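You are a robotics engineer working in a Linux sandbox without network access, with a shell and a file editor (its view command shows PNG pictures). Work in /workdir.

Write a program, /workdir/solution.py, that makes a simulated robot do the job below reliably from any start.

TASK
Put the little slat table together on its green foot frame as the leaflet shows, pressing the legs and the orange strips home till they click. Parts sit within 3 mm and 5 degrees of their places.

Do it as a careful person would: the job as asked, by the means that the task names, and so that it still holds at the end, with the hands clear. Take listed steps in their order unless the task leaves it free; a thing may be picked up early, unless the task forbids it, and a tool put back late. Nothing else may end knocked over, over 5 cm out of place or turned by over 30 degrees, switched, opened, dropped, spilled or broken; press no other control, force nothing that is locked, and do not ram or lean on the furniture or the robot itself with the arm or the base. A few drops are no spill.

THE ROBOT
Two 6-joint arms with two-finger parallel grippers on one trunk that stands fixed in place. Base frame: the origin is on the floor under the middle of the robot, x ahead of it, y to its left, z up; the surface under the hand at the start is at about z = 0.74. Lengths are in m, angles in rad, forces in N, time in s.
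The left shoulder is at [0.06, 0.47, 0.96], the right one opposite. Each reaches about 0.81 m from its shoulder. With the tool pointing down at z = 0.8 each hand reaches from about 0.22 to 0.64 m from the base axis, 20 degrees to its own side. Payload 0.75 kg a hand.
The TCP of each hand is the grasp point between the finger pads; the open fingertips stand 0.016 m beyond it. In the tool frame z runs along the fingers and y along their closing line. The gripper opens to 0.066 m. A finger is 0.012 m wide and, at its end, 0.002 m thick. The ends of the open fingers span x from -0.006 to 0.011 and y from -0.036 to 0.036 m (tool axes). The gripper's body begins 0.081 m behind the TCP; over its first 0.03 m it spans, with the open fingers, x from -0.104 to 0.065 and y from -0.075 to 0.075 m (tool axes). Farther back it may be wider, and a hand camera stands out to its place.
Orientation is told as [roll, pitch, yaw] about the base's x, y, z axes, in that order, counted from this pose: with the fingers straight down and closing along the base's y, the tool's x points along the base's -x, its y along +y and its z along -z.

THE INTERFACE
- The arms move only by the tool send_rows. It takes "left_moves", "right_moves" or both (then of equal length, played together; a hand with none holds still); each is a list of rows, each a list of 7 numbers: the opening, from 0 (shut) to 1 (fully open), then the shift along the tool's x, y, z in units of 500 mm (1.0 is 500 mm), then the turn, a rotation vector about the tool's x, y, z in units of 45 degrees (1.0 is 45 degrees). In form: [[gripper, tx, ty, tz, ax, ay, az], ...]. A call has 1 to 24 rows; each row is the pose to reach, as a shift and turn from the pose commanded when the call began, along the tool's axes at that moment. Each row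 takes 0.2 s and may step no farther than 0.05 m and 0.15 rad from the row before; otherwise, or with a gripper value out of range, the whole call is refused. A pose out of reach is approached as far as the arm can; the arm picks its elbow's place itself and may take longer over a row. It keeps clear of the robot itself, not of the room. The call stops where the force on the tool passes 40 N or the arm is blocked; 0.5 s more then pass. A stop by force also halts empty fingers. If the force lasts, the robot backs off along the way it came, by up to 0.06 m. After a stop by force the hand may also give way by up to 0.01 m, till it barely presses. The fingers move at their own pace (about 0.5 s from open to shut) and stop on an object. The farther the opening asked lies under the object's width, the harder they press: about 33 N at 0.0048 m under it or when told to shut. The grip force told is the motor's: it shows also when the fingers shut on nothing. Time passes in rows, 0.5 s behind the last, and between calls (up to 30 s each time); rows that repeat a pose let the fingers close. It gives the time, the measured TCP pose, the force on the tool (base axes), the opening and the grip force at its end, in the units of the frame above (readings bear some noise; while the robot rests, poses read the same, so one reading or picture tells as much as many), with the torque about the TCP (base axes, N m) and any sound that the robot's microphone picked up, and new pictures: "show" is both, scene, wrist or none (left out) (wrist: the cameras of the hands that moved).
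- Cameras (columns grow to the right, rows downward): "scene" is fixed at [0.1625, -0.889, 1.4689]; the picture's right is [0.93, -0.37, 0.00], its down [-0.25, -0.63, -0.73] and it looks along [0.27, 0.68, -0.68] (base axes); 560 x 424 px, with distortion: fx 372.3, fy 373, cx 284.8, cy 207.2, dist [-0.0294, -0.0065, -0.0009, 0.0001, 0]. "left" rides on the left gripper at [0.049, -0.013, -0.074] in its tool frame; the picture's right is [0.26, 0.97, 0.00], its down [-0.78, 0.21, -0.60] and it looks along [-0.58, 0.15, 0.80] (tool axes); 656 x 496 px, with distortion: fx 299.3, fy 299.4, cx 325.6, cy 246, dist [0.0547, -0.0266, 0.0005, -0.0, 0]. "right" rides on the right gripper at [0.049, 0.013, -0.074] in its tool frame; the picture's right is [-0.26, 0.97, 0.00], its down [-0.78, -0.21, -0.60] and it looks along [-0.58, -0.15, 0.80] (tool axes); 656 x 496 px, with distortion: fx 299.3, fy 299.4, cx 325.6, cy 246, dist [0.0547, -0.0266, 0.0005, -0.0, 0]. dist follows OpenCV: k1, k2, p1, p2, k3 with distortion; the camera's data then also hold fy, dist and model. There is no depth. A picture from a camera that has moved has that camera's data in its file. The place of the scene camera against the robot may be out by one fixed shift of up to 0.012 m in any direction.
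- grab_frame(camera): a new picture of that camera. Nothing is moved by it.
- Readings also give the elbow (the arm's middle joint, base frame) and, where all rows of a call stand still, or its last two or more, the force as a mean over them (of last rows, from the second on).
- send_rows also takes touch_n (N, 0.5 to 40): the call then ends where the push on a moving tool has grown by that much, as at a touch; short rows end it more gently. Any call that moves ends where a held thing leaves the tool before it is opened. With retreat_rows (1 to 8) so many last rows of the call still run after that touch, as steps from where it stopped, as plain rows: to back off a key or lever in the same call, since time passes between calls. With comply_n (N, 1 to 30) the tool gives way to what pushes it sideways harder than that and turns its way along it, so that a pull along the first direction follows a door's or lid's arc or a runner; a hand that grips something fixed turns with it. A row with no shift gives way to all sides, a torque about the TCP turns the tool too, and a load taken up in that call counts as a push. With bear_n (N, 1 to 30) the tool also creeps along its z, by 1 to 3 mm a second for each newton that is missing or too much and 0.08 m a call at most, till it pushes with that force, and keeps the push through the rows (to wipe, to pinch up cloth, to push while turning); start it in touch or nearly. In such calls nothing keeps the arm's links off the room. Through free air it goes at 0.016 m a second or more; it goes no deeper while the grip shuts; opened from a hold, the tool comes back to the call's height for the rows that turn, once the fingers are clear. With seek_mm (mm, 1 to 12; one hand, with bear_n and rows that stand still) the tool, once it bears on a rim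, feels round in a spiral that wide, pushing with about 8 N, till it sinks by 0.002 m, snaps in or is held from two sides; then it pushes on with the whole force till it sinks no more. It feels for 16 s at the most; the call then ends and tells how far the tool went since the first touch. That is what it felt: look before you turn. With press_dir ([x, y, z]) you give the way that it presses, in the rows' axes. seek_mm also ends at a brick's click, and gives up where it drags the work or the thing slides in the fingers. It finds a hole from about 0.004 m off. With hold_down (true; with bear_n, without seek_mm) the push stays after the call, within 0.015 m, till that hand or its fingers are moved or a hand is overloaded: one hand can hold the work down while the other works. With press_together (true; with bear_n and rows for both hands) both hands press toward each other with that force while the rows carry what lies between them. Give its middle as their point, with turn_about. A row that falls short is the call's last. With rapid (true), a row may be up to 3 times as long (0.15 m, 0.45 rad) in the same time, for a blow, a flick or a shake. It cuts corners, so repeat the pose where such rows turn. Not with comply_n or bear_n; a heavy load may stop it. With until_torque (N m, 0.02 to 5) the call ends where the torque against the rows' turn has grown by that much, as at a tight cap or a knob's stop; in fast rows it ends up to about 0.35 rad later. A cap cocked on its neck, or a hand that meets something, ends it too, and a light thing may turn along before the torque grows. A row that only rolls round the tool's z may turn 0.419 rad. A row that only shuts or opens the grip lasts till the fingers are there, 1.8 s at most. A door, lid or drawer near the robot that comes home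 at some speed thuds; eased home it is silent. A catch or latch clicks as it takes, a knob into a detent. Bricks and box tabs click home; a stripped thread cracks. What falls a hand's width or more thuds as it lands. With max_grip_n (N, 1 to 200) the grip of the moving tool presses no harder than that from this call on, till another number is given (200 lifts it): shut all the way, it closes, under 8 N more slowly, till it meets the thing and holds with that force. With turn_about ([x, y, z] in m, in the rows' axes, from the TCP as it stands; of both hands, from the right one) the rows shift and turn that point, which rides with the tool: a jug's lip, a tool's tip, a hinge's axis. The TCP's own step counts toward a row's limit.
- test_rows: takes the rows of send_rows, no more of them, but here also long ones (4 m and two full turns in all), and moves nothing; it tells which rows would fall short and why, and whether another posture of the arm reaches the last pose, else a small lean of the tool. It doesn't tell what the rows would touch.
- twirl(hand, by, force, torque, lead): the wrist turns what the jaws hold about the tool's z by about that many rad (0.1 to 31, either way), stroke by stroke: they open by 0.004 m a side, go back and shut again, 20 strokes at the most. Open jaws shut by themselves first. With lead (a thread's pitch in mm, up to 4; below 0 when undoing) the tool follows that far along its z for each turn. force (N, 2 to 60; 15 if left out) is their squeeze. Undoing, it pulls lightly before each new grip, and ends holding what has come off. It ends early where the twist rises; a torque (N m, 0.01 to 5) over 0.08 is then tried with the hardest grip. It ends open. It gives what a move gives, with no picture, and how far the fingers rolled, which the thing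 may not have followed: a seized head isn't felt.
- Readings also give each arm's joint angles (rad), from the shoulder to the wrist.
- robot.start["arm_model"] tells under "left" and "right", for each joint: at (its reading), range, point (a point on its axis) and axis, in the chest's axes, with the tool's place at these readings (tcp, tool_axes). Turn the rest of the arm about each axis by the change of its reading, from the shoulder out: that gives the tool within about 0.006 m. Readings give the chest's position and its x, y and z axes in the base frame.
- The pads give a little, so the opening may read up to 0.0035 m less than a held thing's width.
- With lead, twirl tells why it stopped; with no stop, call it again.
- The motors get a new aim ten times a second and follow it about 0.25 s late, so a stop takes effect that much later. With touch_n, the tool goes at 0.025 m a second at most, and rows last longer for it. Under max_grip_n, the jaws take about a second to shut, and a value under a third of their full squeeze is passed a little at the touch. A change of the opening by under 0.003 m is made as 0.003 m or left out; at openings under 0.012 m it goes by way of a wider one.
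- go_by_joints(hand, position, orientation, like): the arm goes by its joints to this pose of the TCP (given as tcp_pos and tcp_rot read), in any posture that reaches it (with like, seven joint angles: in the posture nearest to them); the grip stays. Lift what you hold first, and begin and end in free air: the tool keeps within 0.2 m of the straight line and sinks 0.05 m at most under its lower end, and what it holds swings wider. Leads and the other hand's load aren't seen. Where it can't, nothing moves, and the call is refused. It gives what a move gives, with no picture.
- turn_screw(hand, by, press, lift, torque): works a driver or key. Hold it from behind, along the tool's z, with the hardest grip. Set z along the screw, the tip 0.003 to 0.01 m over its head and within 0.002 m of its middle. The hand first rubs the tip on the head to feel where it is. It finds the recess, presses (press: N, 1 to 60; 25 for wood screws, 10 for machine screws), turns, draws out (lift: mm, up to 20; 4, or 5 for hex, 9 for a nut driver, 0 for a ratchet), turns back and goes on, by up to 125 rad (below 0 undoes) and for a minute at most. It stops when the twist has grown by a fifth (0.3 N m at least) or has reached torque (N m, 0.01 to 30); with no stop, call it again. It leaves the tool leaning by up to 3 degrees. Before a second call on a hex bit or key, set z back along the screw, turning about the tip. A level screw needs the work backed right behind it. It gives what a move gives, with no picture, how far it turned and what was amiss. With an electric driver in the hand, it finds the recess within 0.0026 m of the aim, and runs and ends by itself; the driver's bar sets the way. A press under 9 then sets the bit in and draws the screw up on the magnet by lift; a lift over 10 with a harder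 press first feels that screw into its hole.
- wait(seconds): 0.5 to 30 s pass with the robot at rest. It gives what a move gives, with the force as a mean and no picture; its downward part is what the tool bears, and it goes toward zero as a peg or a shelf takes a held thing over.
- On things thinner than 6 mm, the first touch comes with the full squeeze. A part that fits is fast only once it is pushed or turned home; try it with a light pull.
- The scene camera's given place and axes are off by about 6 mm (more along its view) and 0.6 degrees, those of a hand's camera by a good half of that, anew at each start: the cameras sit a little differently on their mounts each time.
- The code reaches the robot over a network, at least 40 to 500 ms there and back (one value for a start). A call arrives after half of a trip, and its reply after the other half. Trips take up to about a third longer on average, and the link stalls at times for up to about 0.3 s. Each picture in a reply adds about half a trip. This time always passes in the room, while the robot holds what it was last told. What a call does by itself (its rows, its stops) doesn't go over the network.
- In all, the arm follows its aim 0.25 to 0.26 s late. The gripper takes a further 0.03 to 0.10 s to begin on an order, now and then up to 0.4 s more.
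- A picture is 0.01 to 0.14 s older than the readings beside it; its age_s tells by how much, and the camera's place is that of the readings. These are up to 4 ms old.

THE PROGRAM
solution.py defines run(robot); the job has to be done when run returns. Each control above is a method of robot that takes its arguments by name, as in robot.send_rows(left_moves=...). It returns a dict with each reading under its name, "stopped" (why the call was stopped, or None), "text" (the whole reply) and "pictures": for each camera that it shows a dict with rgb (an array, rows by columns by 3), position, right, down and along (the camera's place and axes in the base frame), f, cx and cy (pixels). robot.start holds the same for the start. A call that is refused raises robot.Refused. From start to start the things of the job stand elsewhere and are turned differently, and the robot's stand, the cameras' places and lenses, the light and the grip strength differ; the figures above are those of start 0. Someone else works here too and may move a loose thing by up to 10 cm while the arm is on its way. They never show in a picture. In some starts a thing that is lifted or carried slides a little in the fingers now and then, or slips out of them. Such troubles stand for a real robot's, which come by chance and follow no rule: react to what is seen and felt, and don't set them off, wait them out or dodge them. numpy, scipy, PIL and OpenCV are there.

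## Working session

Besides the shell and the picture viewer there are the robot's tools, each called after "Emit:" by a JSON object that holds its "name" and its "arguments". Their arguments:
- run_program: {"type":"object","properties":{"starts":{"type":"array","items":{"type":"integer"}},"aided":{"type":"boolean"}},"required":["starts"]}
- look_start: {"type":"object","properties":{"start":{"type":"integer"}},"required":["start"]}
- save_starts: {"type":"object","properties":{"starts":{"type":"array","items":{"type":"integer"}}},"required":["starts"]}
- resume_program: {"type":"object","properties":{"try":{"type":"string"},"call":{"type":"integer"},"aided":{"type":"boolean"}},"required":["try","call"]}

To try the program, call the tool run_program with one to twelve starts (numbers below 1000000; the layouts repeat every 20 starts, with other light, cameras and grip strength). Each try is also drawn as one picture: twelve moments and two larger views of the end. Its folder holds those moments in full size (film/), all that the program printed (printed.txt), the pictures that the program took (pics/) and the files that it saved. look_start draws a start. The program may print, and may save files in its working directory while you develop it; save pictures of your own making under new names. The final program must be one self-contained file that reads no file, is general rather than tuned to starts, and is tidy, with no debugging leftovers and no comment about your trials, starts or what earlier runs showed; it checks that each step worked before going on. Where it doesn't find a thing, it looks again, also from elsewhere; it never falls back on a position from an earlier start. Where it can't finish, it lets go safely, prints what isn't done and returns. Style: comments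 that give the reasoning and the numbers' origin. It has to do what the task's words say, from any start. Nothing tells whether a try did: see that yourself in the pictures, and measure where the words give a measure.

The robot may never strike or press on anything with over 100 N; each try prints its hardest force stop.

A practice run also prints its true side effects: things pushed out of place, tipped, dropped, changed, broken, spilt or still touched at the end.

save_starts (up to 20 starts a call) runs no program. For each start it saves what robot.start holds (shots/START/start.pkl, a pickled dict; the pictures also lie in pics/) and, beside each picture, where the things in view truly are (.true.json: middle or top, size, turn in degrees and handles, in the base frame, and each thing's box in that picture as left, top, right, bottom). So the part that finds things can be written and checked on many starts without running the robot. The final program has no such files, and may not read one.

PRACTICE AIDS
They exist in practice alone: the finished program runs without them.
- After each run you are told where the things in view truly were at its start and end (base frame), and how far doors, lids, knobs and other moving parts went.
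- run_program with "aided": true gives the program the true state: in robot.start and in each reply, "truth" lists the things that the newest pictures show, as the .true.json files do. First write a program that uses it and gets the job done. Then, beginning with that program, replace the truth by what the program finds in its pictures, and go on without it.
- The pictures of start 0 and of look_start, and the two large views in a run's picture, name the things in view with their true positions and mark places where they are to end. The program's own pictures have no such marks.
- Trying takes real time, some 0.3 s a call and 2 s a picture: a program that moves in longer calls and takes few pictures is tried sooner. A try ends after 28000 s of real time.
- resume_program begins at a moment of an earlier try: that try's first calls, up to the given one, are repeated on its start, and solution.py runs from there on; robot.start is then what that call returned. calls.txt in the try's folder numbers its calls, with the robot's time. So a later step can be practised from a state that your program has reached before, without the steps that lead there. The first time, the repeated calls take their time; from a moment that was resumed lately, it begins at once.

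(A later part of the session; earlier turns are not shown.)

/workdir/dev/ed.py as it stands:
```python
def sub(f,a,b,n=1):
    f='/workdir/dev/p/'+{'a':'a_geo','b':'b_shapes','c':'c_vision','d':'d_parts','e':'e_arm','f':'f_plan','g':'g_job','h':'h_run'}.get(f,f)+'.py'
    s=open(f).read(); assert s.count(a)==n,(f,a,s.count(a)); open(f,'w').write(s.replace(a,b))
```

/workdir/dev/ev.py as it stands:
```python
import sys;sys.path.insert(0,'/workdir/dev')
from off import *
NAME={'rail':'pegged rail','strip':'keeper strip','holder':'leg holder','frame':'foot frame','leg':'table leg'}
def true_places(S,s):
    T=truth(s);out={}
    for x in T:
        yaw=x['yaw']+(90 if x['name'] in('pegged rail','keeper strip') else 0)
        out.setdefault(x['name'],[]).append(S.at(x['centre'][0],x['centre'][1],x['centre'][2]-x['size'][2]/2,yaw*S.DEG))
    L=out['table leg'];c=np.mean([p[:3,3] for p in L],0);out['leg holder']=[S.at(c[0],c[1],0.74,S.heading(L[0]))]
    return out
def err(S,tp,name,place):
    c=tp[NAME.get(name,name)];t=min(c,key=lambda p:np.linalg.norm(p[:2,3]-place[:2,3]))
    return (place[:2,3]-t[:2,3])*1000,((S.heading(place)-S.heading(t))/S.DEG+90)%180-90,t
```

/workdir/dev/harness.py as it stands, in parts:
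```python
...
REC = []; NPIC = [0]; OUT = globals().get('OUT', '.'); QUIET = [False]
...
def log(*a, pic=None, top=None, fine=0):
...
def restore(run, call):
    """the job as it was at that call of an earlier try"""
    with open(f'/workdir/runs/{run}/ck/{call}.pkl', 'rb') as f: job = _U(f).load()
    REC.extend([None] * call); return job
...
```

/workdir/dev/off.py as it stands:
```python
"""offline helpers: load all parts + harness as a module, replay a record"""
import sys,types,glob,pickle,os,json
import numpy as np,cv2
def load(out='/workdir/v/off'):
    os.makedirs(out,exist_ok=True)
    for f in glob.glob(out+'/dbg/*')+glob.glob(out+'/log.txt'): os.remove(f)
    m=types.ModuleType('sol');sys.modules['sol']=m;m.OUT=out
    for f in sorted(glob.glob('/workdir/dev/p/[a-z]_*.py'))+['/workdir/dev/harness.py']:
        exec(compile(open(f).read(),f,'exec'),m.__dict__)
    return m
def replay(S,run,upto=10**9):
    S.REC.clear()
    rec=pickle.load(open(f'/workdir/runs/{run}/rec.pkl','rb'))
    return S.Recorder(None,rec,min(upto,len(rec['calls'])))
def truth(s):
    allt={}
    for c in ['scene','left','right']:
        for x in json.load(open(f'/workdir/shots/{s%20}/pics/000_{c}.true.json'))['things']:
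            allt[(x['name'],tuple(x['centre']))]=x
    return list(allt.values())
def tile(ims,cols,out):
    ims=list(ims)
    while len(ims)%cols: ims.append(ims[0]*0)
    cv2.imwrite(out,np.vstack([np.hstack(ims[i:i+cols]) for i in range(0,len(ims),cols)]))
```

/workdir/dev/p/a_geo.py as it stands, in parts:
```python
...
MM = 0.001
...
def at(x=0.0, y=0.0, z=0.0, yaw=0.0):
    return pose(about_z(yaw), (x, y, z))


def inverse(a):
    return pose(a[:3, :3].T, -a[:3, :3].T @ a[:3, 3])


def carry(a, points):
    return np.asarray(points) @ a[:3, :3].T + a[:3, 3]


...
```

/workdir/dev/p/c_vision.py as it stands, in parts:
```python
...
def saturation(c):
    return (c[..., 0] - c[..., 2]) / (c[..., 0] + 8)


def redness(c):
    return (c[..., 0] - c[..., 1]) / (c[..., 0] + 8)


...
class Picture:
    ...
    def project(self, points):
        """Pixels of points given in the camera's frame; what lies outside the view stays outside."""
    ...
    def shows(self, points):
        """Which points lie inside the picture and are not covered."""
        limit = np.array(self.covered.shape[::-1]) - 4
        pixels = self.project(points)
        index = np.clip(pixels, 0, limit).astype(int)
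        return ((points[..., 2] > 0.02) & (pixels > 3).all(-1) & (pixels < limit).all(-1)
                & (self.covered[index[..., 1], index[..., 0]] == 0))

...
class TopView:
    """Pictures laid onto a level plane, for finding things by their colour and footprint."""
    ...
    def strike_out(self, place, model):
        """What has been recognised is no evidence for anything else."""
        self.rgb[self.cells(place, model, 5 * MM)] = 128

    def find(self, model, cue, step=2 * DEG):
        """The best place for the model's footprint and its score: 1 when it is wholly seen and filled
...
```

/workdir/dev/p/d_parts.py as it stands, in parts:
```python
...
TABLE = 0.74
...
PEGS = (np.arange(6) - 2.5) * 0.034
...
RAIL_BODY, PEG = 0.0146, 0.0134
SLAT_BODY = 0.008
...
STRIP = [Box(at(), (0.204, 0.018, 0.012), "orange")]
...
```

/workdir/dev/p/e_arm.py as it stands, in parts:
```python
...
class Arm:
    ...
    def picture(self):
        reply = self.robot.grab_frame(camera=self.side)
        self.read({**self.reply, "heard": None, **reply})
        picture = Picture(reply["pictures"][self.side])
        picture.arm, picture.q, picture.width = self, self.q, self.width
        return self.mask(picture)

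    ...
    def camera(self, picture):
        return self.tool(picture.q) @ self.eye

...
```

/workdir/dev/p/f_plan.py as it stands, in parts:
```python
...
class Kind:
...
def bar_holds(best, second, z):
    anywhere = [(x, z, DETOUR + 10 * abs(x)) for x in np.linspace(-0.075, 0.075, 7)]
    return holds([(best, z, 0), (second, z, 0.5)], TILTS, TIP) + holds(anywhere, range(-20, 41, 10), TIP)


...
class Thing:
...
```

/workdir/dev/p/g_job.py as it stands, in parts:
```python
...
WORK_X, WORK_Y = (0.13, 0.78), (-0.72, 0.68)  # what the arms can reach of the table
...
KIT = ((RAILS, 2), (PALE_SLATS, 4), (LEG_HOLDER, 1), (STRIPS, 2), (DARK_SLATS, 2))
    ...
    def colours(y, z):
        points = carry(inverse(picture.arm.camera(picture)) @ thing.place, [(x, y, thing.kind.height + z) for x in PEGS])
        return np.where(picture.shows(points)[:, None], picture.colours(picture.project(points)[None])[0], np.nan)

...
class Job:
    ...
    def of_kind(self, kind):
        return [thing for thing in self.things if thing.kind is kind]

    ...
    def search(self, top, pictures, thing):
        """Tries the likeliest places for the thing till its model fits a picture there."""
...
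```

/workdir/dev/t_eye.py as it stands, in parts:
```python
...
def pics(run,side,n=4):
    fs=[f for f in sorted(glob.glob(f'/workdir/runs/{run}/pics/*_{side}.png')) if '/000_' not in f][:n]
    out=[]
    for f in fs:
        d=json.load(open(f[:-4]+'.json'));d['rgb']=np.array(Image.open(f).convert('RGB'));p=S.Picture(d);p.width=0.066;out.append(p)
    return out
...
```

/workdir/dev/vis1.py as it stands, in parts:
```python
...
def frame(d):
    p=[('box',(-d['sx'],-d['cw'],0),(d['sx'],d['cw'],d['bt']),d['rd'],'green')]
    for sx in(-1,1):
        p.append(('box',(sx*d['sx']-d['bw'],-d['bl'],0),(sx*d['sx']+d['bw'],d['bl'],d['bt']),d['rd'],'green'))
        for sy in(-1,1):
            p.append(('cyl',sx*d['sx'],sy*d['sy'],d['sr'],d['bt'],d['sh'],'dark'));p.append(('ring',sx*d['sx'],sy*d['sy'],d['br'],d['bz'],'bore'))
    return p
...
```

View /tmp/a.png

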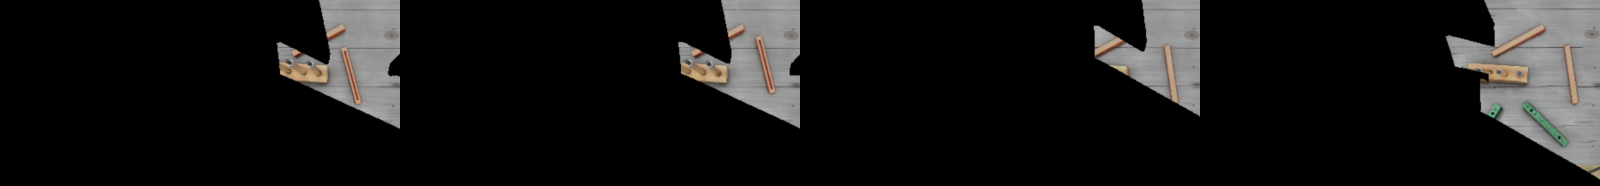

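View /tmp/b.png

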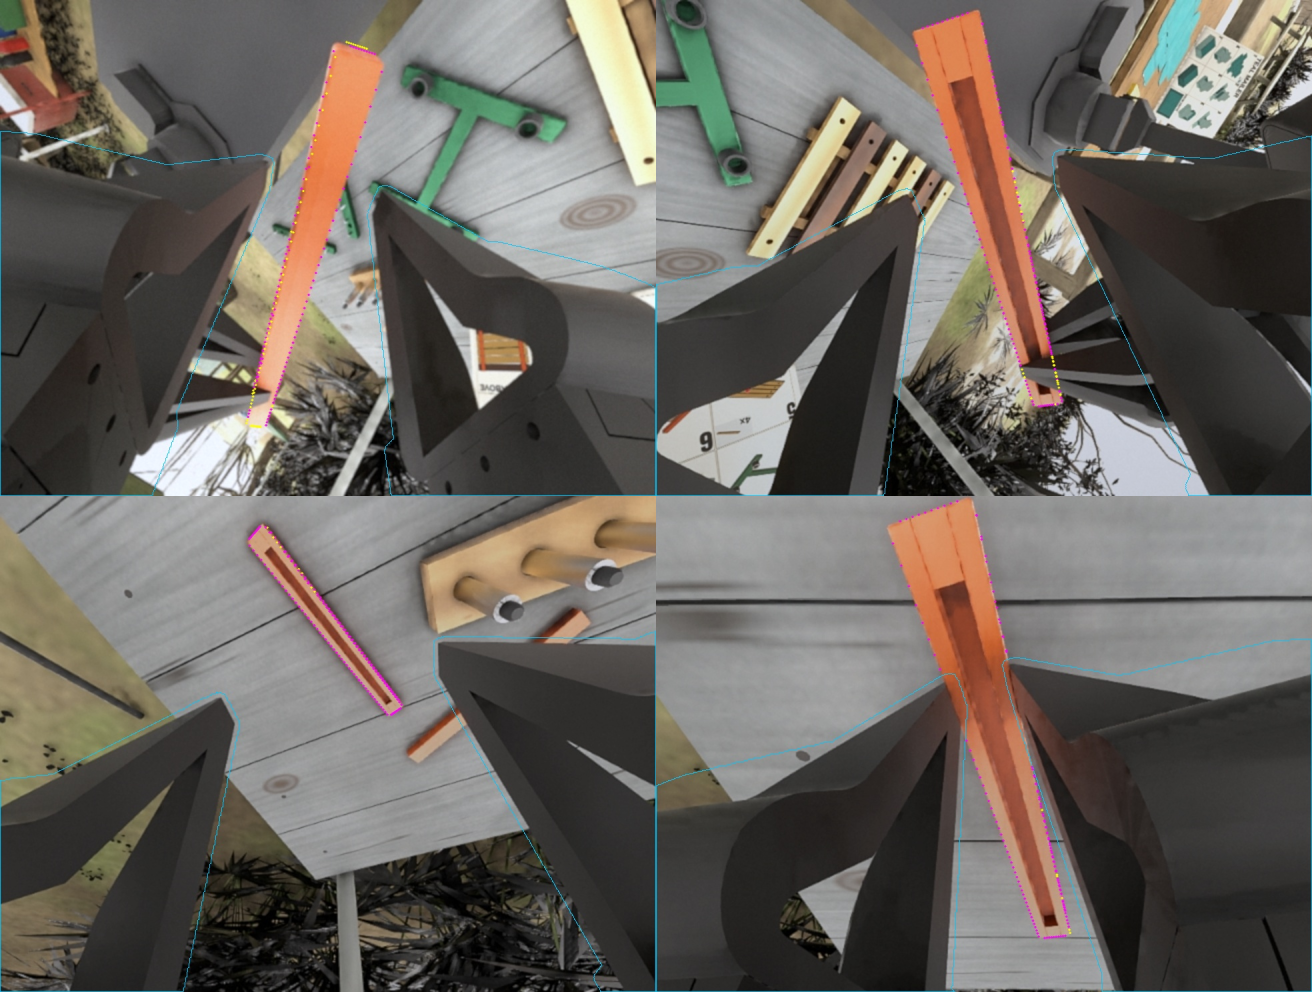

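```bash
cd /workdir && cat dev/t_again.py | head -50; python - <<'EOF'
import cv2,numpy as np
np.set_printoptions(precision=2,suppress=True)
for n in (31,43):
    im=cv2.imread(f'/workdir/runs/027_start307/dbg/{n:03d}.jpg')[:,:,::-1].astype(float)
    def px(x,y): return im[int(round((0.78-x)/0.003*2)),int(round((0.68-y)/0.003*2))]
    for s in np.linspace(-.08,.08,5):
        c=px(.522+s*np.cos(np.radians(9)),-.616+s*np.sin(np.radians(9)))
        print(n,c,(c[1]-c[2])/(c[1]+8)+0.25*np.log((c[0]+1)/150),(c[0]-c[1])/(c[0]+8),(c[0]-c[2])/(c[0]+8))
EOF
```

```text
import sys,time,re;sys.path.insert(0,'/workdir/dev')
from ev import *
S=load('/workdir/v/off'+sys.argv[1]);np.set_printoptions(precision=1,suppress=True)
runs=sorted(os.path.basename(d) for p in sys.argv[2:] for d in glob.glob('/workdir/runs/'+p))
cases=[]
for run in runs:
    L=open(f'/workdir/runs/{run}/log.txt').read().split('\n');ck=None
    for i,l in enumerate(L):
        w=l.split()
        if len(w)>1 and w[1]=='CHECKPOINT': ck=int(w[0][1:])
        if len(w)>2 and w[1]=='again' and w[2] not in('foot','leg'): cases.append((run,ck,int(w[0][1:])-1,l[l.index('again')+6:l.index('[')].split(' (')[0].strip(),np.array(re.findall(r'\[([-\d\. ]+)\]',l)[0].split(),float)[:2]/1000))
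cases=[c for c in cases if c[0]!='024_start416' or c[3]=='rail' or c[2]<330]
cases.append(('024_start412',323,363,'pale slat',np.array([.383,.324])))
for run,ck,call,name,xy in cases[int(sys.argv[1])::2]:
    S.REC.clear();job=S.restore(run,ck);R=pickle.load(open(f'/workdir/runs/{run}/rec.pkl','rb'))['calls']
    r=R[call][2];side=list(r['pictures'])[0];arm=getattr(job,side)
    class Rb:
        def grab_frame(self,camera): return r
    arm.reply=R[call-1][2];arm.robot=Rb();pic=arm.picture();job.view=lambda *a:[pic]
    th=min((t for t in job.things if t.kind.name==name),key=lambda t:np.linalg.norm(t.place[:2,3]-xy))
    out=[]
    S.log=lambda *a,**k: out.append(' '.join(map(str,a))) if a[0] in('kinds','again','face') or (a[0]=='search' and 0) else None
    try: job.find_again(arm,th)
    except S.Trouble as e: out.append(str(e))
    print(run[-3:],call,' | '.join(out),flush=True)
31 [190. 164. 129.] 0.2638979055806168 0.13131313131313133 0.30808080808080807
31 [187. 158. 126.] 0.24922275152077278 0.14871794871794872 0.3128205128205128
31 [188. 162. 137.] 0.20483675377025842 0.1326530612244898 0.2602040816326531
31 [192. 164. 142.] 0.1909207004463435 0.14 0.25
31 [189. 159. 135.] 0.20280976936635697 0.15228426395939088 0.27411167512690354
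43 [192. 162. 134.] 0.2277196060550986 0.15 0.29
43 [187. 157. 129.] 0.22614863688039308 0.15384615384615385 0.29743589743589743
43 [187. 163. 135.] 0.2201943572419029 0.12307692307692308 0.26666666666666666
43 [191. 163. 139.] 0.2020658966758639 0.1407035175879397 0.2613065326633166
43 [191. 161. 133.] 0.22739549285566252 0.1507537688442211 0.2914572864321608
```

```bash
cd /workdir && cat dev/ev.py; cat dev/t_plan.py | head -30; ls runs/*/rec.pkl | wc -l; for r in runs/02*/rec.pkl; do echo -n "$(dirname $r | cut -d/ -f2) "; done; echo; grep -h "search strip" runs/02[012]*/log.txt | awk '{print $4}' | sort -n | tr '\n' ' '; echo; grep -h "search dark" runs/02[012]*/log.txt | awk '{print $5}' | sort -n | tr '\n' ' '; echo; grep -h "search pale" runs/02[012]*/log.txt | awk '{print $5}' | sort -n | tr '\n' ' '; echo;  grep -h "search rail" runs/02[012]*/log.txt | awk '{print $4}' | sort -n | tr '\n' ' '; echo;  grep -h "search leg" runs/02[012]*/log.txt | awk '{print $5}' | sort -n | tr '\n' ' '
```

```text
import sys;sys.path.insert(0,'/workdir/dev')
from off import *
NAME={'rail':'pegged rail','strip':'keeper strip','holder':'leg holder','frame':'foot frame','leg':'table leg'}
def true_places(S,s):
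    T=truth(s);out={}
    for x in T:
        yaw=x['yaw']+(90 if x['name'] in('pegged rail','keeper strip') else 0)
        out.setdefault(x['name'],[]).append(S.at(x['centre'][0],x['centre'][1],x['centre'][2]-x['size'][2]/2,yaw*S.DEG))
    L=out['table leg'];c=np.mean([p[:3,3] for p in L],0);out['leg holder']=[S.at(c[0],c[1],0.74,S.heading(L[0]))]
    return out
def err(S,tp,name,place):
    c=tp[NAME.get(name,name)];t=min(c,key=lambda p:np.linalg.norm(p[:2,3]-place[:2,3]))
    return (place[:2,3]-t[:2,3])*1000,((S.heading(place)-S.heading(t))/S.DEG+90)%180-90,t
import sys,time;sys.path.insert(0,'/workdir/dev')
from ev import *
S=load('/workdir/v/off'+sys.argv[1]);r=replay(S,'011_start100');DEG=S.DEG;at=S.at
K={'pegged rail':S.RAILS,'keeper strip':S.STRIPS,'pale slat':S.PALE_SLATS,'dark slat':S.DARK_SLATS,'table leg':S.LEGS,'leg holder':S.LEG_HOLDER}
S.log=lambda *a,**k:None
for s in range(int(sys.argv[1]),20,2):
    job=S.Job(r)
    tp=true_places(S,s);job.things=things=[S.Thing(K[n],p) for n in K for p in tp[n]];job.frame=frame=S.Thing(S.FOOT,tp['foot frame'][0]);t=time.time();job.ground=S.Ground([frame,*things])
    msg=[];costs=[]
    def shift(thing,choose):
        p=choose();w=job.choose_hold([thing],p);msg.append(f'{thing.kind.name}->{p[:2,3]*1000} {w and w[0].side[0]}');thing.place=p
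    job.shift=shift
    def mount(kind,seat):
        S.log=lambda *a,**k:costs.append(f'{a[2]}{a[3][0] if len(a)>3 else ""}') if a[0]=='HOLD' else None
        w=job.choose_hold(job.of_kind(kind),frame.place@seat,kind is not S.LEGS)
        if w is None: msg.append('NO HOLD '+kind.name);job.things.remove(job.of_kind(kind)[0])
        else: job.things.remove(w[1]);job.at_work=[w[0]]
        job.built.append((kind,seat));S.log=lambda *a,**k:None
    job.mount=mount;S.checkpoint=lambda j:None
    try: job.make_room();job.build()
    except S.Trouble as e: msg.append(str(e))
    print(s,round(S.heading(frame.place)/DEG),msg,' '.join(costs),'%.0fs'%(time.time()-t),flush=True)
53
020_start302 020_start303 020_start305 020_start306 020_start307 020_start308 020_start309 020_start311 020_start312 020_start314 020_start315 020_start316 021_start315 022_start307 022_start308 022_start309 022_start317 022_start318 022_start319 022_start320 022_start321 022_start324 022_start327 022_start330 022_start333 024_start412 024_start415 024_start416 025_start412 026_start412 027_start307 
0.33 0.5 0.74 0.78 0.78 0.79 0.79 0.81 0.83 0.86 0.86 0.91 0.91 0.91 0.92 0.92 0.92 0.92 0.93 0.93 0.93 0.93 0.94 0.94 0.94 0.95 0.95 0.95 0.96 0.96 0.97 0.97 0.98 0.98 0.98 0.98 0.98 0.98 0.98 0.99 0.99 0.99 0.99 0.99 1.0 1.0 1.0 1.0 1.0 1.0 1.0 1.0 
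0.6 0.61 0.61 0.62 0.63 0.63 0.64 0.65 0.65 0.66 0.66 0.66 0.66 0.66 0.67 0.67 0.67 0.67 0.67 0.67 0.68 0.68 0.68 0.68 0.68 0.69 0.69 0.7 0.7 0.7 0.7 0.7 0.7 0.7 0.71 0.71 0.71 0.72 0.72 0.72 0.72 0.73 0.74 0.74 0.75 0.76 0.76 0.76 0.76 0.77 0.79 
0.0 0.02 0.04 0.04 0.06 0.11 0.16 0.19 0.2 0.48 0.52 0.56 0.57 0.58 0.58 0.6 0.6 0.64 0.67 0.68 0.7 0.71 0.73 0.73 0.75 0.75 0.75 0.79 0.8 0.81 0.81 0.82 0.82 0.83 0.84 0.84 0.84 0.84 0.86 0.86 0.86 0.86 0.86 0.87 0.87 0.87 0.87 0.87 0.87 0.87 0.88 0.88 0.88 0.88 0.88 0.88 0.88 0.89 0.89 0.89 0.89 0.89 0.89 0.89 0.89 0.89 0.89 0.9 0.9 0.9 0.9 0.9 0.9 0.9 0.9 0.91 0.91 0.91 0.91 0.91 0.91 0.91 0.91 0.91 0.91 0.91 0.92 0.92 0.92 0.92 0.92 0.92 0.92 0.92 0.92 0.92 0.92 0.93 0.93 0.93 0.93 0.93 0.93 0.93 0.93 0.93 0.94 0.94 0.94 0.96 
0.64 0.7 0.71 0.72 0.72 0.75 0.75 0.76 0.78 0.78 0.79 0.79 0.79 0.81 0.81 0.81 0.81 0.81 0.81 0.82 0.83 0.84 0.85 0.85 0.86 0.86 0.86 0.86 0.87 0.87 0.87 0.87 0.87 0.88 0.88 0.88 0.88 0.88 0.88 0.88 0.88 0.89 0.89 0.89 0.89 0.89 0.89 0.9 0.9 0.9 0.9 0.91 0.92 0.92 0.93 
0.0 0.1 0.14 0.15 0.2 0.54 0.56 0.6 0.63 0.63 0.64 0.65 0.65 0.65 0.66 0.67 0.67 0.68 0.68 0.68 0.68 0.68 0.68 0.68 0.7 0.7 0.75 0.75 0.75 0.75 0.78 0.8 0.81 0.82 0.82 0.85 
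```

```bash
cd /workdir && cat dev/off.py; cat > dev/t_cue.py <<'EOF'
import sys,time,re;sys.path.insert(0,'/workdir/dev')
from ev import *
S=load('/workdir/v/off0');np.set_printoptions(precision=2,suppress=True)
runs=sorted(os.path.basename(d) for p in ('020_*','022_*') for d in glob.glob('/workdir/runs/'+p))
D={}
for run in runs:
    cks=sorted(int(os.path.basename(f)[:-4]) for f in glob.glob(f'/workdir/runs/{run}/ck/*.pkl'))
    if not cks: continue
    S.REC.clear();job=S.restore(run,cks[0]);R=pickle.load(open(f'/workdir/runs/{run}/rec.pkl','rb'))['calls']
    for call in range(cks[0]):
        if R[call][0]!='grab_frame': continue
        r=R[call][2];side=list(r['pictures'])[0];arm=getattr(job,side)
        class Rb:
            def grab_frame(self,camera): return r
        arm.reply=R[call-1][2];arm.robot=Rb();pic=arm.picture()
        for t in job.things:
            if t.kind is S.LEGS: continue
            L=t.kind.model[0].size
            pts=S.carry(S.inverse(arm.camera(pic))@t.place,[(x,y,t.kind.height) for x in np.linspace(-.09,.09,19) for y in (-L[1]*.25,L[1]*.25)])
            ok=pic.shows(pts)
            if ok.mean()>.9:
                c=pic.colours(pic.project(pts[ok])[None])[0]
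                D.setdefault(t.kind.name,[]).append((run,call,c))
pickle.dump(D,open('/tmp/cues.pkl','wb'))
for k,v in D.items():
    for name,f in (('warm',S.warm),('brown',S.brown),('green',S.green),('sat',S.saturation),('red',S.redness),('bright',lambda c:c.mean(-1))):
        a=np.array([np.median(f(c)) for _,_,c in v]);print(k,len(v),name,np.percentile(a,[0,1,5,25,50,75,95,99,100]))
EOF
python dev/t_cue.py
```

```text
"""offline helpers: load all parts + harness as a module, replay a record"""
import sys,types,glob,pickle,os,json
import numpy as np,cv2
def load(out='/workdir/v/off'):
    os.makedirs(out,exist_ok=True)
    for f in glob.glob(out+'/dbg/*')+glob.glob(out+'/log.txt'): os.remove(f)
    m=types.ModuleType('sol');sys.modules['sol']=m;m.OUT=out
    for f in sorted(glob.glob('/workdir/dev/p/[a-z]_*.py'))+['/workdir/dev/harness.py']:
        exec(compile(open(f).read(),f,'exec'),m.__dict__)
    return m
def replay(S,run,upto=10**9):
    S.REC.clear()
    rec=pickle.load(open(f'/workdir/runs/{run}/rec.pkl','rb'))
    return S.Recorder(None,rec,min(upto,len(rec['calls'])))
def truth(s):
    allt={}
    for c in ['scene','left','right']:
        for x in json.load(open(f'/workdir/shots/{s%20}/pics/000_{c}.true.json'))['things']:
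            allt[(x['name'],tuple(x['centre']))]=x
    return list(allt.values())
def tile(ims,cols,out):
    ims=list(ims)
    while len(ims)%cols: ims.append(ims[0]*0)
    cv2.imwrite(out,np.vstack([np.hstack(ims[i:i+cols]) for i in range(0,len(ims),cols)]))
rail 89 warm [0. 0. 0. 0. 0. 0. 0. 0. 0.]
rail 89 brown [0. 0. 0. 0. 0. 0. 0. 0. 0.]
rail 89 green [0.46 0.65 0.8  1.   1.   1.   1.   1.   1.  ]
rail 89 sat [-0.31 -0.31 -0.3  -0.28 -0.27 -0.22 -0.1  -0.08 -0.07]
rail 89 red [-0.74 -0.73 -0.72 -0.7  -0.68 -0.58 -0.28 -0.24 -0.19]
rail 89 bright [ 68.5   70.21  72.68  87.95 102.77 114.99 131.27 139.36 140.66]
strip 116 warm [0.43 0.49 0.89 1.   1.   1.   1.   1.   1.  ]
strip 116 brown [0.   0.   0.   0.   0.   0.   0.11 0.45 0.49]
strip 116 green [0. 0. 0. 0. 0. 0. 0. 0. 0.]
strip 116 sat [0.28 0.3  0.32 0.48 0.54 0.58 0.66 0.69 0.69]
strip 116 red [0.12 0.15 0.19 0.31 0.35 0.38 0.44 0.47 0.48]
strip 116 bright [144.23 149.67 154.49 160.9  164.51 168.57 180.34 190.44 198.52]
leg holder 81 warm [0.79 0.87 1.   1.   1.   1.   1.   1.   1.  ]
leg holder 81 brown [0.   0.   0.   0.   0.   0.   0.   0.13 0.21]
leg holder 81 green [0. 0. 0. 0. 0. 0. 0. 0. 0.]
leg holder 81 sat [0.34 0.34 0.35 0.38 0.39 0.4  0.41 0.42 0.42]
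leg holder 81 red [0.17 0.17 0.18 0.19 0.19 0.19 0.2  0.2  0.2 ]
leg holder 81 bright [132.33 135.1  137.81 142.16 145.59 148.33 158.67 163.67 170.16]
pale slat 230 warm [0.   0.13 0.9  1.   1.   1.   1.   1.   1.  ]
pale slat 230 brown [0.   0.   0.   0.   0.   0.   0.   0.   0.03]
pale slat 230 green [0. 0. 0. 0. 0. 0. 0. 0. 0.]
pale slat 230 sat [0.08 0.11 0.19 0.26 0.33 0.37 0.41 0.43 0.44]
pale slat 230 red [-0.02  0.    0.01  0.06  0.1   0.13  0.17  0.18  0.18]
pale slat 230 bright [180.91 181.65 185.45 196.08 203.29 209.69 220.76 231.29 233.59]
dark slat 114 warm [0.   0.   0.   0.   0.   0.   0.   0.   0.01]
dark slat 114 brown [0.88 0.92 0.98 1.   1.   1.   1.   1.   1.  ]
dark slat 114 green [0. 0. 0. 0. 0. 0. 0. 0. 0.]
dark slat 114 sat [0.18 0.18 0.2  0.25 0.28 0.29 0.31 0.32 0.32]
dark slat 114 red [0.13 0.13 0.14 0.18 0.2  0.21 0.22 0.22 0.22]
dark slat 114 bright [105.7  106.16 109.24 116.33 123.99 134.23 153.98 162.32 178.06]
```

```bash
cd /workdir && grep -l "search pale slat 0\.[012]" runs/02[012]*/log.txt; grep -l "search leg holder 0\.[012]" runs/02[012]*/log.txt; python - <<'EOF'
import pickle,numpy as np
np.set_printoptions(precision=0,suppress=True)
D=pickle.load(open('/tmp/cues.pkl','rb'))
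def ramp(v,a,b): return np.clip((v-a)/(b-a),0,1)
def warm(c): return ramp((c[..., 1] - c[..., 2]) / (c[..., 1] + 8) + 0.25 * np.log((c[..., 0] + 1) / 150), 0.18, 0.27)
for k in ('pale slat','strip','leg holder'):
  for run,call,c in D[k]:
    if warm(c).mean()<0.85: print(k,run,call,np.median(c,0),round(float(warm(c).mean()),2))
EOF
```

```text
runs/020_start307/log.txt
runs/020_start312/log.txt
runs/020_start315/log.txt
pale slat 020_start306 19 [233. 219. 179.] 0.81
pale slat 020_start306 19 [233. 220. 182.] 0.81
pale slat 020_start306 19 [233. 220. 197.] 0.48
pale slat 020_start311 21 [225. 223. 201.] 0.42
pale slat 020_start311 21 [225. 223. 207.] 0.03
pale slat 020_start311 21 [225. 223. 203.] 0.32
pale slat 020_start314 21 [235. 217. 180.] 0.74
pale slat 022_start307 19 [195. 193. 158.] 0.59
pale slat 022_start307 19 [191. 191. 170.] 0.04
pale slat 022_start307 19 [193. 191. 158.] 0.5
pale slat 022_start307 22 [205. 207. 170.] 0.8
pale slat 022_start307 26 [201. 204. 167.] 0.73
pale slat 022_start307 26 [201. 198. 151.] 0.83
pale slat 022_start318 19 [231. 225. 189.] 0.82
pale slat 022_start327 26 [201. 196. 157.] 0.77
pale slat 022_start330 24 [232. 224. 188.] 0.54
pale slat 022_start330 24 [231. 224. 204.] 0.36
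strip 022_start307 7 [191. 156. 129.] 0.41
strip 022_start307 9 [194. 164. 137.] 0.51
strip 022_start307 32 [231. 186. 157.] 0.8
strip 022_start307 36 [208. 165. 135.] 0.64
strip 022_start307 36 [237. 194. 164.] 0.84
strip 022_start307 47 [192. 152. 123.] 0.45
strip 022_start307 51 [190. 158. 130.] 0.59
strip 022_start308 30 [227. 152. 119.] 0.82
leg holder 020_start302 9 [168. 134.  95.] 0.82
leg holder 020_start302 30 [186. 146. 101.] 0.6
leg holder 020_start302 32 [184. 149. 110.] 0.74
leg holder 020_start303 30 [176. 138.  98.] 0.59
leg holder 020_start305 32 [174. 142. 109.] 0.63
leg holder 020_start306 32 [183. 145. 106.] 0.61
leg holder 020_start308 9 [176. 145. 106.] 0.79
leg holder 020_start308 30 [182. 144. 105.] 0.62
leg holder 020_start309 32 [188. 147. 103.] 0.61
leg holder 020_start309 34 [192. 153. 113.] 0.82
leg holder 020_start311 32 [176. 139. 102.] 0.61
leg holder 020_start312 9 [190. 154. 117.] 0.84
leg holder 020_start312 30 [192. 150. 107.] 0.6
leg holder 020_start314 32 [177. 139.  96.] 0.61
leg holder 020_start315 15 [174. 140. 100.] 0.8
leg holder 020_start315 30 [184. 143. 108.] 0.67
leg holder 022_start307 9 [188. 153. 115.] 0.83
leg holder 022_start307 30 [187. 149. 108.] 0.63
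leg holder 022_start307 32 [201. 163. 122.] 0.84
leg holder 022_start308 9 [177. 143. 106.] 0.81
leg holder 022_start308 30 [184. 146. 106.] 0.61
leg holder 022_start309 32 [190. 150. 103.] 0.61
leg holder 022_start309 34 [198. 159. 118.] 0.74
leg holder 022_start317 9 [171. 138. 100.] 0.79
leg holder 022_start317 30 [194. 154. 107.] 0.6
leg holder 022_start317 32 [193. 155. 119.] 0.76
leg holder 022_start318 11 [179. 143. 105.] 0.8
leg holder 022_start318 30 [193. 156. 121.] 0.68
leg holder 022_start318 32 [186. 148. 110.] 0.6
leg holder 022_start319 32 [184. 144. 103.] 0.61
leg holder 022_start320 30 [182. 146. 106.] 0.67
leg holder 022_start321 9 [176. 143. 104.] 0.61
leg holder 022_start321 34 [194. 160. 127.] 0.81
leg holder 022_start324 32 [180. 147. 112.] 0.61
leg holder 022_start327 9 [179. 142. 108.] 0.82
leg holder 022_start327 30 [186. 148. 111.] 0.64
leg holder 022_start327 32 [191. 155. 118.] 0.73
leg holder 022_start333 9 [178. 142. 106.] 0.83
leg holder 022_start333 32 [181. 144. 109.] 0.66
```

```bash
cd /workdir/dev && cp -r p p_old5 && python - <<'EOF'
from ed import sub
sub('c','''# so in a search both count as "warm", and size tells them apart.
''','''# so in a search size has to tell them apart.
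''')
sub('c','''def brown(c):
''','''def tinted(c):
    return ramp(saturation(c), 0.10, 0.22)  # even in glare, orange keeps 0.25


def brown(c):
''')
sub('f','STRIPS = Kind("strip", STRIP, warm, TABLE, 0.018, bar_holds(-0.060, -0.050, 3 * MM), PEG - SLAT_BODY, 4 * MM, PEGS[-1])',
'''STRIPS = Kind("strip", STRIP, tinted, TABLE, 0.018, bar_holds(-0.060, -0.050, 3 * MM),
              PEG - SLAT_BODY, 4 * MM, PEGS[-1])''')
sub('g','''                top = TopView(pictures, WORK_X, WORK_Y, kind.level + 0.012)
                log("top", top=top)
''','''                # The last two pictures only, so that glare in an earlier one does not go on hiding it.
                top = TopView(pictures[-2:], WORK_X, WORK_Y, kind.level + 0.012)
                log("top", top=top)
                if kind.level == TABLE:
                    top.strike_out(at(), self.ground.rest)
''')
EOF
cat > t_cue2.py <<'EOF'
import sys,time,re;sys.path.insert(0,'/workdir/dev')
from ev import *
S=load('/workdir/v/off'+sys.argv[1]);np.set_printoptions(precision=0,suppress=True)
runs=sorted(os.path.basename(d) for p in ('020_*','022_*') for d in glob.glob('/workdir/runs/'+p))
for run in runs[int(sys.argv[1])::2]:
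    cks=sorted(int(os.path.basename(f)[:-4]) for f in glob.glob(f'/workdir/runs/{run}/ck/*.pkl'))
    if not cks: continue
    S.REC.clear();job=S.restore(run,cks[0]);R=pickle.load(open(f'/workdir/runs/{run}/rec.pkl','rb'))['calls'];pics=[]
    for call in range(cks[0]):
        if R[call][0]!='grab_frame': continue
        r=R[call][2];side=list(r['pictures'])[0];arm=getattr(job,side)
        class Rb:
            def grab_frame(self,camera): return r
        arm.reply=R[call-1][2];arm.robot=Rb();pics.append(arm.picture())
    top=S.TopView(pics,S.WORK_X,S.WORK_Y,S.TABLE+.016)
    for t in (job.frame,*job.things):
        if t.kind not in (S.STRIPS,S.DARK_SLATS,S.LEGS): top.strike_out(t.place,t.kind.model)
    out=[]
    def lg(*a,**k):
        if a[0]=='search':
            d=min((np.linalg.norm(t.place[:2,3]*1000-a[3]),t.kind.name) for t in job.things);out.append(f'{a[2]} {d[1] if d[0]<25 else a[3]} n{a[5]}')
    S.log=lg
    for i in range(3): job.search(top,pics,S.Thing(S.STRIPS))
    print(run,' | '.join(out),flush=True)
EOF
python t_cue2.py 0 > /tmp/o0 2>&1 & python t_cue2.py 1 > /tmp/o1 2>&1; wait; cat /tmp/o0 /tmp/o1
```

```text
020_start302 0.8 strip n4 | 0.79 strip n3 | 0.48 [193. 483.] n0 | 0.46 [187. -57.] n0 | 0.44 [253. 666.] n0
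020_start305 0.95 strip n5 | 0.9 strip n4 | 0.41 [265. 666.] n0 | 0.4 [427. 393.] n0 | 0.6 dark slat n2
020_start309 0.92 strip n4 | 0.91 strip n4 | 0.44 [ 589. -714.] n0 | 0.38 [352. 417.] n0 | 0.6 dark slat n0
020_start312 0.97 strip n2 | 0.9 strip n4 | 0.52 [181. 486.] n0 | 0.5 [ 196. -477.] n0 | 0.42 [181.  66.] n0
020_start315 0.96 strip n3 | 0.8 strip n4 | 0.38 [373. 387.] n0 | 0.61 dark slat n1
022_start307 0.87 strip n11 | 0.8 strip n8 | 0.58 [190.   0.] n0 | 0.48 [193. 477.] n0 | 0.43 [418. 117.] n0
022_start309 0.93 strip n4 | 0.9 strip n4 | 0.45 [ 601. -711.] n0 | 0.42 [766. 672.] n0 | 0.39 dark slat n0
022_start318 0.92 strip n2 | 0.9 strip n3 | 0.42 [397. 117.] n0 | 0.6 dark slat n1
022_start320 0.93 strip n4 | 0.81 strip n4 | 0.56 [175.  60.] n0 | 0.53 [181. 483.] n0 | 0.52 [ 184. -480.] n0
022_start324 0.92 strip n5 | 0.91 strip n4 | 0.52 [ 157. -132.] n0 | 0.38 [430. 306.] n0 | 0.61 dark slat n2
022_start330 0.94 strip n4 | 0.9 strip n4 | 0.46 [ 679. -711.] n0 | 0.43 [193. -60.] n0 | 0.4 [ 283. -708.] n0
020_start303 0.93 strip n3 | 0.92 strip n4 | 0.39 [253. 666.] n0 | 0.44 [163. 552.] n0 | 0.38 [424. 402.] n0
020_start306 0.9 strip n5 | 0.88 strip n4 | 0.4 [418. 171.] n0 | 0.58 dark slat n1
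020_start308 0.92 strip n4 | 0.76 strip n4 | 0.65 [ 193. -483.] n0 | 0.61 [205. 471.] n0 | 0.49 [ 187. -690.] n0
020_start311 0.9 strip n7 | 0.81 strip n3 | 0.39 [592. 444.] n0 | 0.59 dark slat n0 | 0.36 [586. 267.] n0
020_start314 0.9 strip n3 | 0.76 strip n4 | 0.51 [166.  63.] n0 | 0.43 [409. 483.] n0 | 0.6 dark slat n1
020_start316 0.92 strip n5 | 0.91 strip n7 | 0.62 [247. 666.] n0 | 0.53 [454. 666.] n0 | 0.41 dark slat n0
022_start308 0.91 strip n4 | 0.77 strip n4 | 0.63 [ 193. -483.] n0 | 0.59 [205. 471.] n0 | 0.47 [ 187. -690.] n0
022_start317 0.97 strip n4 | 0.95 strip n4 | 0.49 [238. 666.] n0 | 0.43 [424. 210.] n0 | 0.6 dark slat n1
022_start319 0.97 strip n3 | 0.81 strip n4 | 0.41 [316. 300.] n0 | 0.58 dark slat n1
022_start321 0.93 strip n4 | 0.84 strip n4 | 0.51 [ 190. -480.] n0 | 0.5 [190. 480.] n0 | 0.4 [394. 336.] n1
022_start327 0.9 strip n5 | 0.75 strip n7 | 0.52 [193. 477.] n0 | 0.43 [ 169. -627.] n0 | 0.48 [ 193. -684.] n0
022_start333 0.96 strip n4 | 0.62 strip n5 | 0.4 [418. 198.] n0 | 0.57 dark slat n4
```

```bash
cd /workdir/dev && python - <<'EOF'
import pickle,numpy as np
np.set_printoptions(precision=3,suppress=True)
D=pickle.load(open('/tmp/cues.pkl','rb'))
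def m(c,a=0.25,b=0): return (c[..., 1] - c[..., 2]) / (c[..., 1] + 8) + a * np.log((c[..., 0] + 1) / 150)
for a in (0.25,0.4,0.5):
  for k in ('dark slat','pale slat','strip','leg holder'):
    print(a,k,np.percentile([np.median(m(c,a)) for _,_,c in D[k]],[0,1,5,25,50,75,95,99,100]))
EOF
```

```text
0.25 dark slat [0.061 0.062 0.075 0.09  0.1   0.111 0.131 0.143 0.151]
0.25 pale slat [0.171 0.192 0.264 0.332 0.371 0.404 0.43  0.441 0.446]
0.25 strip [0.219 0.224 0.26  0.366 0.419 0.453 0.516 0.537 0.566]
0.25 leg holder [0.251 0.259 0.277 0.291 0.304 0.313 0.331 0.335 0.335]
0.4 dark slat [0.033 0.048 0.061 0.086 0.101 0.117 0.157 0.167 0.182]
0.4 pale slat [0.208 0.254 0.314 0.402 0.441 0.475 0.505 0.522 0.529]
0.4 strip [0.255 0.263 0.312 0.424 0.492 0.526 0.602 0.621 0.658]
0.4 leg holder [0.277 0.289 0.298 0.325 0.333 0.349 0.368 0.376 0.376]
0.5 dark slat [0.022 0.039 0.055 0.085 0.101 0.122 0.175 0.179 0.211]
0.5 pale slat [0.232 0.293 0.346 0.445 0.488 0.523 0.558 0.579 0.586]
0.5 strip [0.279 0.289 0.338 0.463 0.538 0.574 0.654 0.676 0.718]
0.5 leg holder [0.297 0.308 0.311 0.346 0.358 0.372 0.391 0.402 0.402]
```

```bash
cd /workdir/dev && cp p_old5/c_vision.py p_old5/f_plan.py p/ && cat > t_cue3.py <<'EOF'
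import sys,time,re;sys.path.insert(0,'/workdir/dev')
from ev import *
S=load('/workdir/v/off'+sys.argv[1]);np.set_printoptions(precision=0,suppress=True)
runs=sorted(os.path.basename(d) for p in ('020_*','022_*') for d in glob.glob('/workdir/runs/'+p))
def mk(a,b):
    w=lambda c:S.ramp((c[..., 1] - c[..., 2]) / (c[..., 1] + 8) + 0.25 * np.log((c[..., 0] + 1) / 150),a,b)
    return w,lambda c:S.ramp(S.redness(c), 0.05, 0.14) * (1 - w(c))
for run in runs[int(sys.argv[1])::2]:
    cks=sorted(int(os.path.basename(f)[:-4]) for f in glob.glob(f'/workdir/runs/{run}/ck/*.pkl'))
    if not cks: continue
    S.REC.clear();job=S.restore(run,cks[0]);R=pickle.load(open(f'/workdir/runs/{run}/rec.pkl','rb'))['calls'];pics=[]
    for call in range(cks[0]):
        if R[call][0]!='grab_frame': continue
        r=R[call][2];side=list(r['pictures'])[0];arm=getattr(job,side)
        class Rb:
            def grab_frame(self,camera): return r
        arm.reply=R[call-1][2];arm.robot=Rb();pics.append(arm.picture())
    for a,b in ((.18,.27),(.15,.21)):
        w,br=mk(a,b)
        top=S.TopView(pics[:14],S.WORK_X,S.WORK_Y,S.TABLE+.016);top.strike_out(job.frame.place,S.FRAME)
        for t in job.of_kind(S.RAILS): top.strike_out(t.place,t.kind.model)
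        out=''
        for kind,n in S.KIT[1:]:
            cue=br if kind is S.DARK_SLATS else w
            out+=' | '+kind.name[:5]
            for i in range(n):
                sc,p=top.find(kind.model,cue,4*S.DEG)
                d=min(np.linalg.norm(t.place[:2,3]-p[:2,3]) for t in job.of_kind(kind))
                out+=f' {sc:.2f}'+('' if d<.025 else '!')
                if sc>=.3: top.strike_out(p,kind.model)
        out+=' || false'
        for kind in (S.PALE_SLATS,S.STRIPS,S.DARK_SLATS):
            out+=' %.2f'%top.find(kind.model,br if kind is S.DARK_SLATS else w,4*S.DEG)[0]
        print(run[-3:],a,out,flush=True)
EOF
python t_cue3.py 0 > /tmp/o0 2>&1 & python t_cue3.py 1 > /tmp/o1 2>&1; wait; cat /tmp/o0 /tmp/o1
```

```text
302 0.18  | pale  0.85 0.85 0.84 0.81 | leg h 0.64 | strip 0.93 0.78 | dark  0.65 0.64 || false 0.57 0.32 0.13
302 0.15  | pale  0.83 0.83 0.78 0.74 | leg h 0.70 | strip 0.93 0.78 | dark  0.72 0.65 || false 0.65 0.58 0.10
305 0.18  | pale  0.95 0.93 0.93 0.92 | leg h 0.64 | strip 0.98 0.94 | dark  0.65 0.62 || false 0.61 0.33 -0.04
305 0.15  | pale  0.89 0.88 0.88 0.86 | leg h 0.76 | strip 0.99 0.97 | dark  0.71 0.66 || false 0.68 0.41 -0.04
309 0.18  | pale  0.90 0.88 0.85 0.75 | leg h 0.84 | strip 0.96 0.96 | dark  0.60 0.58 || false 0.27 0.20 -0.03
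309 0.15  | pale  0.87 0.84 0.82 0.68 | leg h 0.89 | strip 0.99 0.98 | dark  0.57 0.54 || false 0.28 0.29 -0.03
312 0.18  | pale  0.87 0.84 0.84 0.84 | leg h 0.62 | strip 0.95 0.88 | dark  0.65 0.63 || false 0.14 0.22 0.00
312 0.15  | pale  0.82 0.82 0.80 0.78 | leg h 0.73 | strip 0.97 0.90 | dark  0.69 0.61 || false 0.38 0.34 0.00
315 0.18  | pale  0.94 0.92 0.91 0.88 | leg h 0.64 | strip 0.95 0.75 | dark  0.75 0.68 || false 0.18 0.24 0.00
315 0.15  | pale  0.90 0.89 0.88 0.82 | leg h 0.68 | strip 0.97 0.75 | dark  0.79 0.72 || false 0.28 0.28 0.00
307 0.18  | pale  0.74 0.72 0.58 0.48 | leg h 0.65 | strip 0.78 0.29! | dark  0.65 0.63 || false 0.16 0.29 0.06
307 0.15  | pale  0.88 0.80 0.76 0.74 | leg h 0.75 | strip 0.87 0.82 | dark  0.57 0.46 || false 0.27 0.44 0.00
309 0.18  | pale  0.90 0.88 0.84 0.82 | leg h 0.84 | strip 0.99 0.94 | dark  0.61 0.60 || false 0.26 0.28 0.04
309 0.15  | pale  0.86 0.83 0.81 0.70 | leg h 0.90 | strip 1.00 0.96 | dark  0.60 0.54 || false 0.28 0.30 0.03
318 0.18  | pale  0.91 0.90 0.89 0.84 | leg h 0.55 | strip 0.91 0.70 | dark  0.78 0.69 || false 0.21 0.28 0.00
318 0.15  | pale  0.89 0.88 0.88 0.78 | leg h 0.67 | strip 0.94 0.75 | dark  0.83 0.63 || false 0.24 0.35 0.00
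320 0.18  | pale  0.85 0.84 0.83 0.77 | leg h 0.63 | strip 0.96 0.88 | dark  0.61 0.61 || false 0.14 0.19 0.18
320 0.15  | pale  0.83 0.82 0.78 0.68 | leg h 0.75 | strip 0.98 0.88 | dark  0.64 0.61 || false 0.46 0.59 0.09
324 0.18  | pale  0.92 0.91 0.88 0.86 | leg h 0.80 | strip 0.97 0.94 | dark  0.73 0.72 || false 0.13 0.19 0.06
324 0.15  | pale  0.89 0.88 0.84 0.81 | leg h 0.87 | strip 0.99 0.97 | dark  0.76 0.69 || false 0.31 0.43 0.06
330 0.18  | pale  0.87 0.87 0.85 0.60 | leg h 0.66 | strip 0.92 0.89 | dark  0.74 0.73 || false 0.19 0.11 0.00
330 0.15  | pale  0.89 0.88 0.83 0.80 | leg h 0.79 | strip 0.95 0.91 | dark  0.74 0.66 || false 0.59 0.40 0.00
303 0.18  | pale  0.89 0.85 0.84 0.82 | leg h 0.69 | strip 1.00 0.96 | dark  0.66 0.61 || false 0.54 0.34 0.02
303 0.15  | pale  0.86 0.84 0.83 0.75 | leg h 0.74 | strip 1.00 0.98 | dark  0.63 0.55 || false 0.64 0.39 0.00
306 0.18  | pale  0.85 0.81 0.79 0.79 | leg h 0.64 | strip 0.98 0.96 | dark  0.72 0.65 || false 0.10 0.15 0.00
306 0.15  | pale  0.84 0.84 0.84 0.73 | leg h 0.76 | strip 0.97 0.96 | dark  0.76 0.67 || false 0.30 0.34 0.00
308 0.18  | pale  0.88 0.85 0.83 0.81 | leg h 0.63 | strip 0.97 0.90 | dark  0.70 0.61 || false 0.30 0.35 0.15
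308 0.15  | pale  0.84 0.83 0.80 0.76 | leg h 0.76 | strip 0.99 0.87 | dark  0.70 0.57 || false 0.56 0.59 0.12
311 0.18  | pale  0.90 0.87 0.86 0.77 | leg h 0.79 | strip 0.90 0.89 | dark  0.67 0.67 || false 0.30 0.26 0.10
311 0.15  | pale  0.87 0.86 0.85 0.70 | leg h 0.79 | strip 0.92 0.89 | dark  0.71 0.67 || false 0.48 0.54 0.02
314 0.18  | pale  0.95 0.91 0.90 0.90 | leg h 0.74 | strip 0.91 0.84 | dark  0.69 0.69 || false 0.34 0.31 0.10
314 0.15  | pale  0.92 0.89 0.88 0.82 | leg h 0.78 | strip 0.93 0.84 | dark  0.72 0.66 || false 0.44 0.37 0.10
316 0.18  | pale  0.88 0.86 0.85 0.77 | leg h 0.83 | strip 0.97 0.89 | dark  0.74 0.67 || false 0.57 0.26 0.12
316 0.15  | pale  0.88 0.84 0.83 0.70 | leg h 0.87 | strip 0.98 0.91 | dark  0.74 0.60 || false 0.69 0.37 -0.03
308 0.18  | pale  0.89 0.86 0.83 0.83 | leg h 0.63 | strip 0.98 0.90 | dark  0.68 0.61 || false 0.31 0.36 0.16
308 0.15  | pale  0.84 0.81 0.81 0.80 | leg h 0.76 | strip 1.00 0.87 | dark  0.70 0.62 || false 0.60 0.58 0.14
317 0.18  | pale  0.89 0.89 0.89 0.80 | leg h 0.55 | strip 0.97 0.87 | dark  0.67 0.62 || false 0.58 0.25 0.08
317 0.15  | pale  0.88 0.86 0.86 0.72 | leg h 0.68 | strip 0.96 0.92 | dark  0.71 0.61 || false 0.66 0.41 0.00
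319 0.18  | pale  0.94 0.92 0.91 0.83 | leg h 0.75 | strip 0.98 0.91 | dark  0.70 0.69 || false 0.28 0.33 0.05
319 0.15  | pale  0.90 0.89 0.88 0.74 | leg h 0.84 | strip 0.97 0.92 | dark  0.68 0.67 || false 0.45 0.36 0.05
321 0.18  | pale  0.86 0.86 0.81 0.79 | leg h 0.58 | strip 1.00 0.93 | dark  0.63 0.58 || false 0.20 0.19 0.14
321 0.15  | pale  0.84 0.84 0.80 0.73 | leg h 0.65 | strip 1.00 0.95 | dark  0.65 0.57 || false 0.49 0.37 0.06
327 0.18  | pale  0.86 0.73 0.64 0.59 | leg h 0.62 | strip 0.90 0.88 | dark  0.75 0.73 || false 0.07 0.25 0.15
327 0.15  | pale  0.88 0.85 0.83 0.83 | leg h 0.75 | strip 0.91 0.87 | dark  0.64 0.60 || false 0.36 0.45 0.00
333 0.18  | pale  0.87 0.86 0.86 0.84 | leg h 0.69 | strip 0.98 0.80 | dark  0.71 0.70 || false 0.41 0.28 -0.01
333 0.15  | pale  0.85 0.85 0.80 0.77 | leg h 0.79 | strip 0.99 0.77 | dark  0.75 0.72 || false 0.41 0.39 -0.01
```

```bash
cd /workdir/dev && python - <<'EOF'
from ed import sub
sub('c','''def warm(c):
    return ramp((c[..., 1] - c[..., 2]) / (c[..., 1] + 8) + 0.25 * np.log((c[..., 0] + 1) / 150), 0.18, 0.27)
''','''def warm(c):
    """On this scale dark wood stays under 0.15, and orange in glare keeps 0.21."""
    return ramp((c[..., 1] - c[..., 2]) / (c[..., 1] + 8) + 0.25 * np.log((c[..., 0] + 1) / 150), 0.16, 0.22)
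''')
EOF
sed -i "s/^cases.append(('024_start412'.*/&\ncases.append(('027_start307',96,184,'strip',np.array([.52,-.6])))/" t_again.py
python t_again.py 0 '020_*' '022_*' '024_*' '027_*' > /tmp/o0 2>&1 & python t_again.py 1 '020_*' '022_*' '024_*' '027_*' > /tmp/o1 2>&1; wait; cat /tmp/o0 /tmp/o1 | sed 's/np.float64//g'
```

```text
303 553 kinds [(False, 163, (0.95))] | face 0.15425682 0.0 | again strip  [ 313.1 -179.9  738.3   16.6  -13.9  -13. ]
309 366 kinds [(False, 163, (0.94)), (True, 98, (0.72))] | again pale slat  [  306.1   296.9   754.2    -8.5   -37.  -3100.4]
311 239 kinds [(False, 176, (0.9))] | again rail  [ 361.3 -281.1  739.6   -6.2  -17.9 2828.1]
309 413 kinds [(False, 144, (0.95)), (True, 61, (0.65))] | again pale slat  [ 327.5  453.5  752.8    7.1   -3.7 3117.5]
320 230 kinds [(False, 242, (0.84)), (True, 70, (0.7))] | again rail  [ 447.6 -519.4  740.4   -3.8   -4.   265.2]
412 341 kinds [(False, 139, (0.95))] | again pale slat  [ 384.7  324.2  753.3   20.1    4.1 3029.5]
416 324 kinds [(False, 99, (0.76))] | again dark slat  [ 360.6  324.9  751.8    6.7   -2.8 2957.7]
307 160 kinds [(False, 169, (0.94))] | face -73.950554 0.0 | again strip (back) [ 553.6 -602.2  738.4  -18.3  -16.8  250.4]
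307 184 kinds [(False, 146, (0.88)), (True, 94, (0.74))] | face 0.4306078 0.0 | again strip  [ 519.1 -621.8  738.3   -2.8   -5.3  145.6]
305 303 kinds [(False, 101, (0.73))] | again dark slat  [408.3 377.1 752.3   2.6   6.3  10. ]
309 534 kinds [(False, 165, (0.93)), (True, 120, (0.78))] | face -0.88887215 0.0 | again strip  [ 279.4 -148.1  739.6  -21.7  -33.5 3010.3]
316 53 kinds [(False, 244, (0.86)), (True, 70, (0.7))] | again rail  [ 371.1 -210.   739.9    2.9   -3.5   -4. ]
317 204 kinds [(False, 246, (0.97)), (True, 69, (0.69))] | again rail  [ 291.4 -204.   740.6   -7.7   -4.2 2945.5]
320 284 kinds [(False, 248, (0.86)), (True, 70, (0.7))] | again rail  [ 385.3 -306.9  741.1    0.2  -11.8 2800.8]
416 53 kinds [(False, 247, (0.98)), (True, 70, (0.7))] | again rail  [ 367.3 -193.6  740.7    3.2   -2.  -167.1]
307 154 kinds [(False, 162, (0.92))] | face -65.34786 0.0 | again strip (back) [ 514.7 -551.6  739.7  -52.2  -10.   264.8]
412 363 kinds [(True, 117, (0.76))] | again pale slat (side) [  369.4   332.1   749.8   -10.2    -6.3 -3094.3]
```

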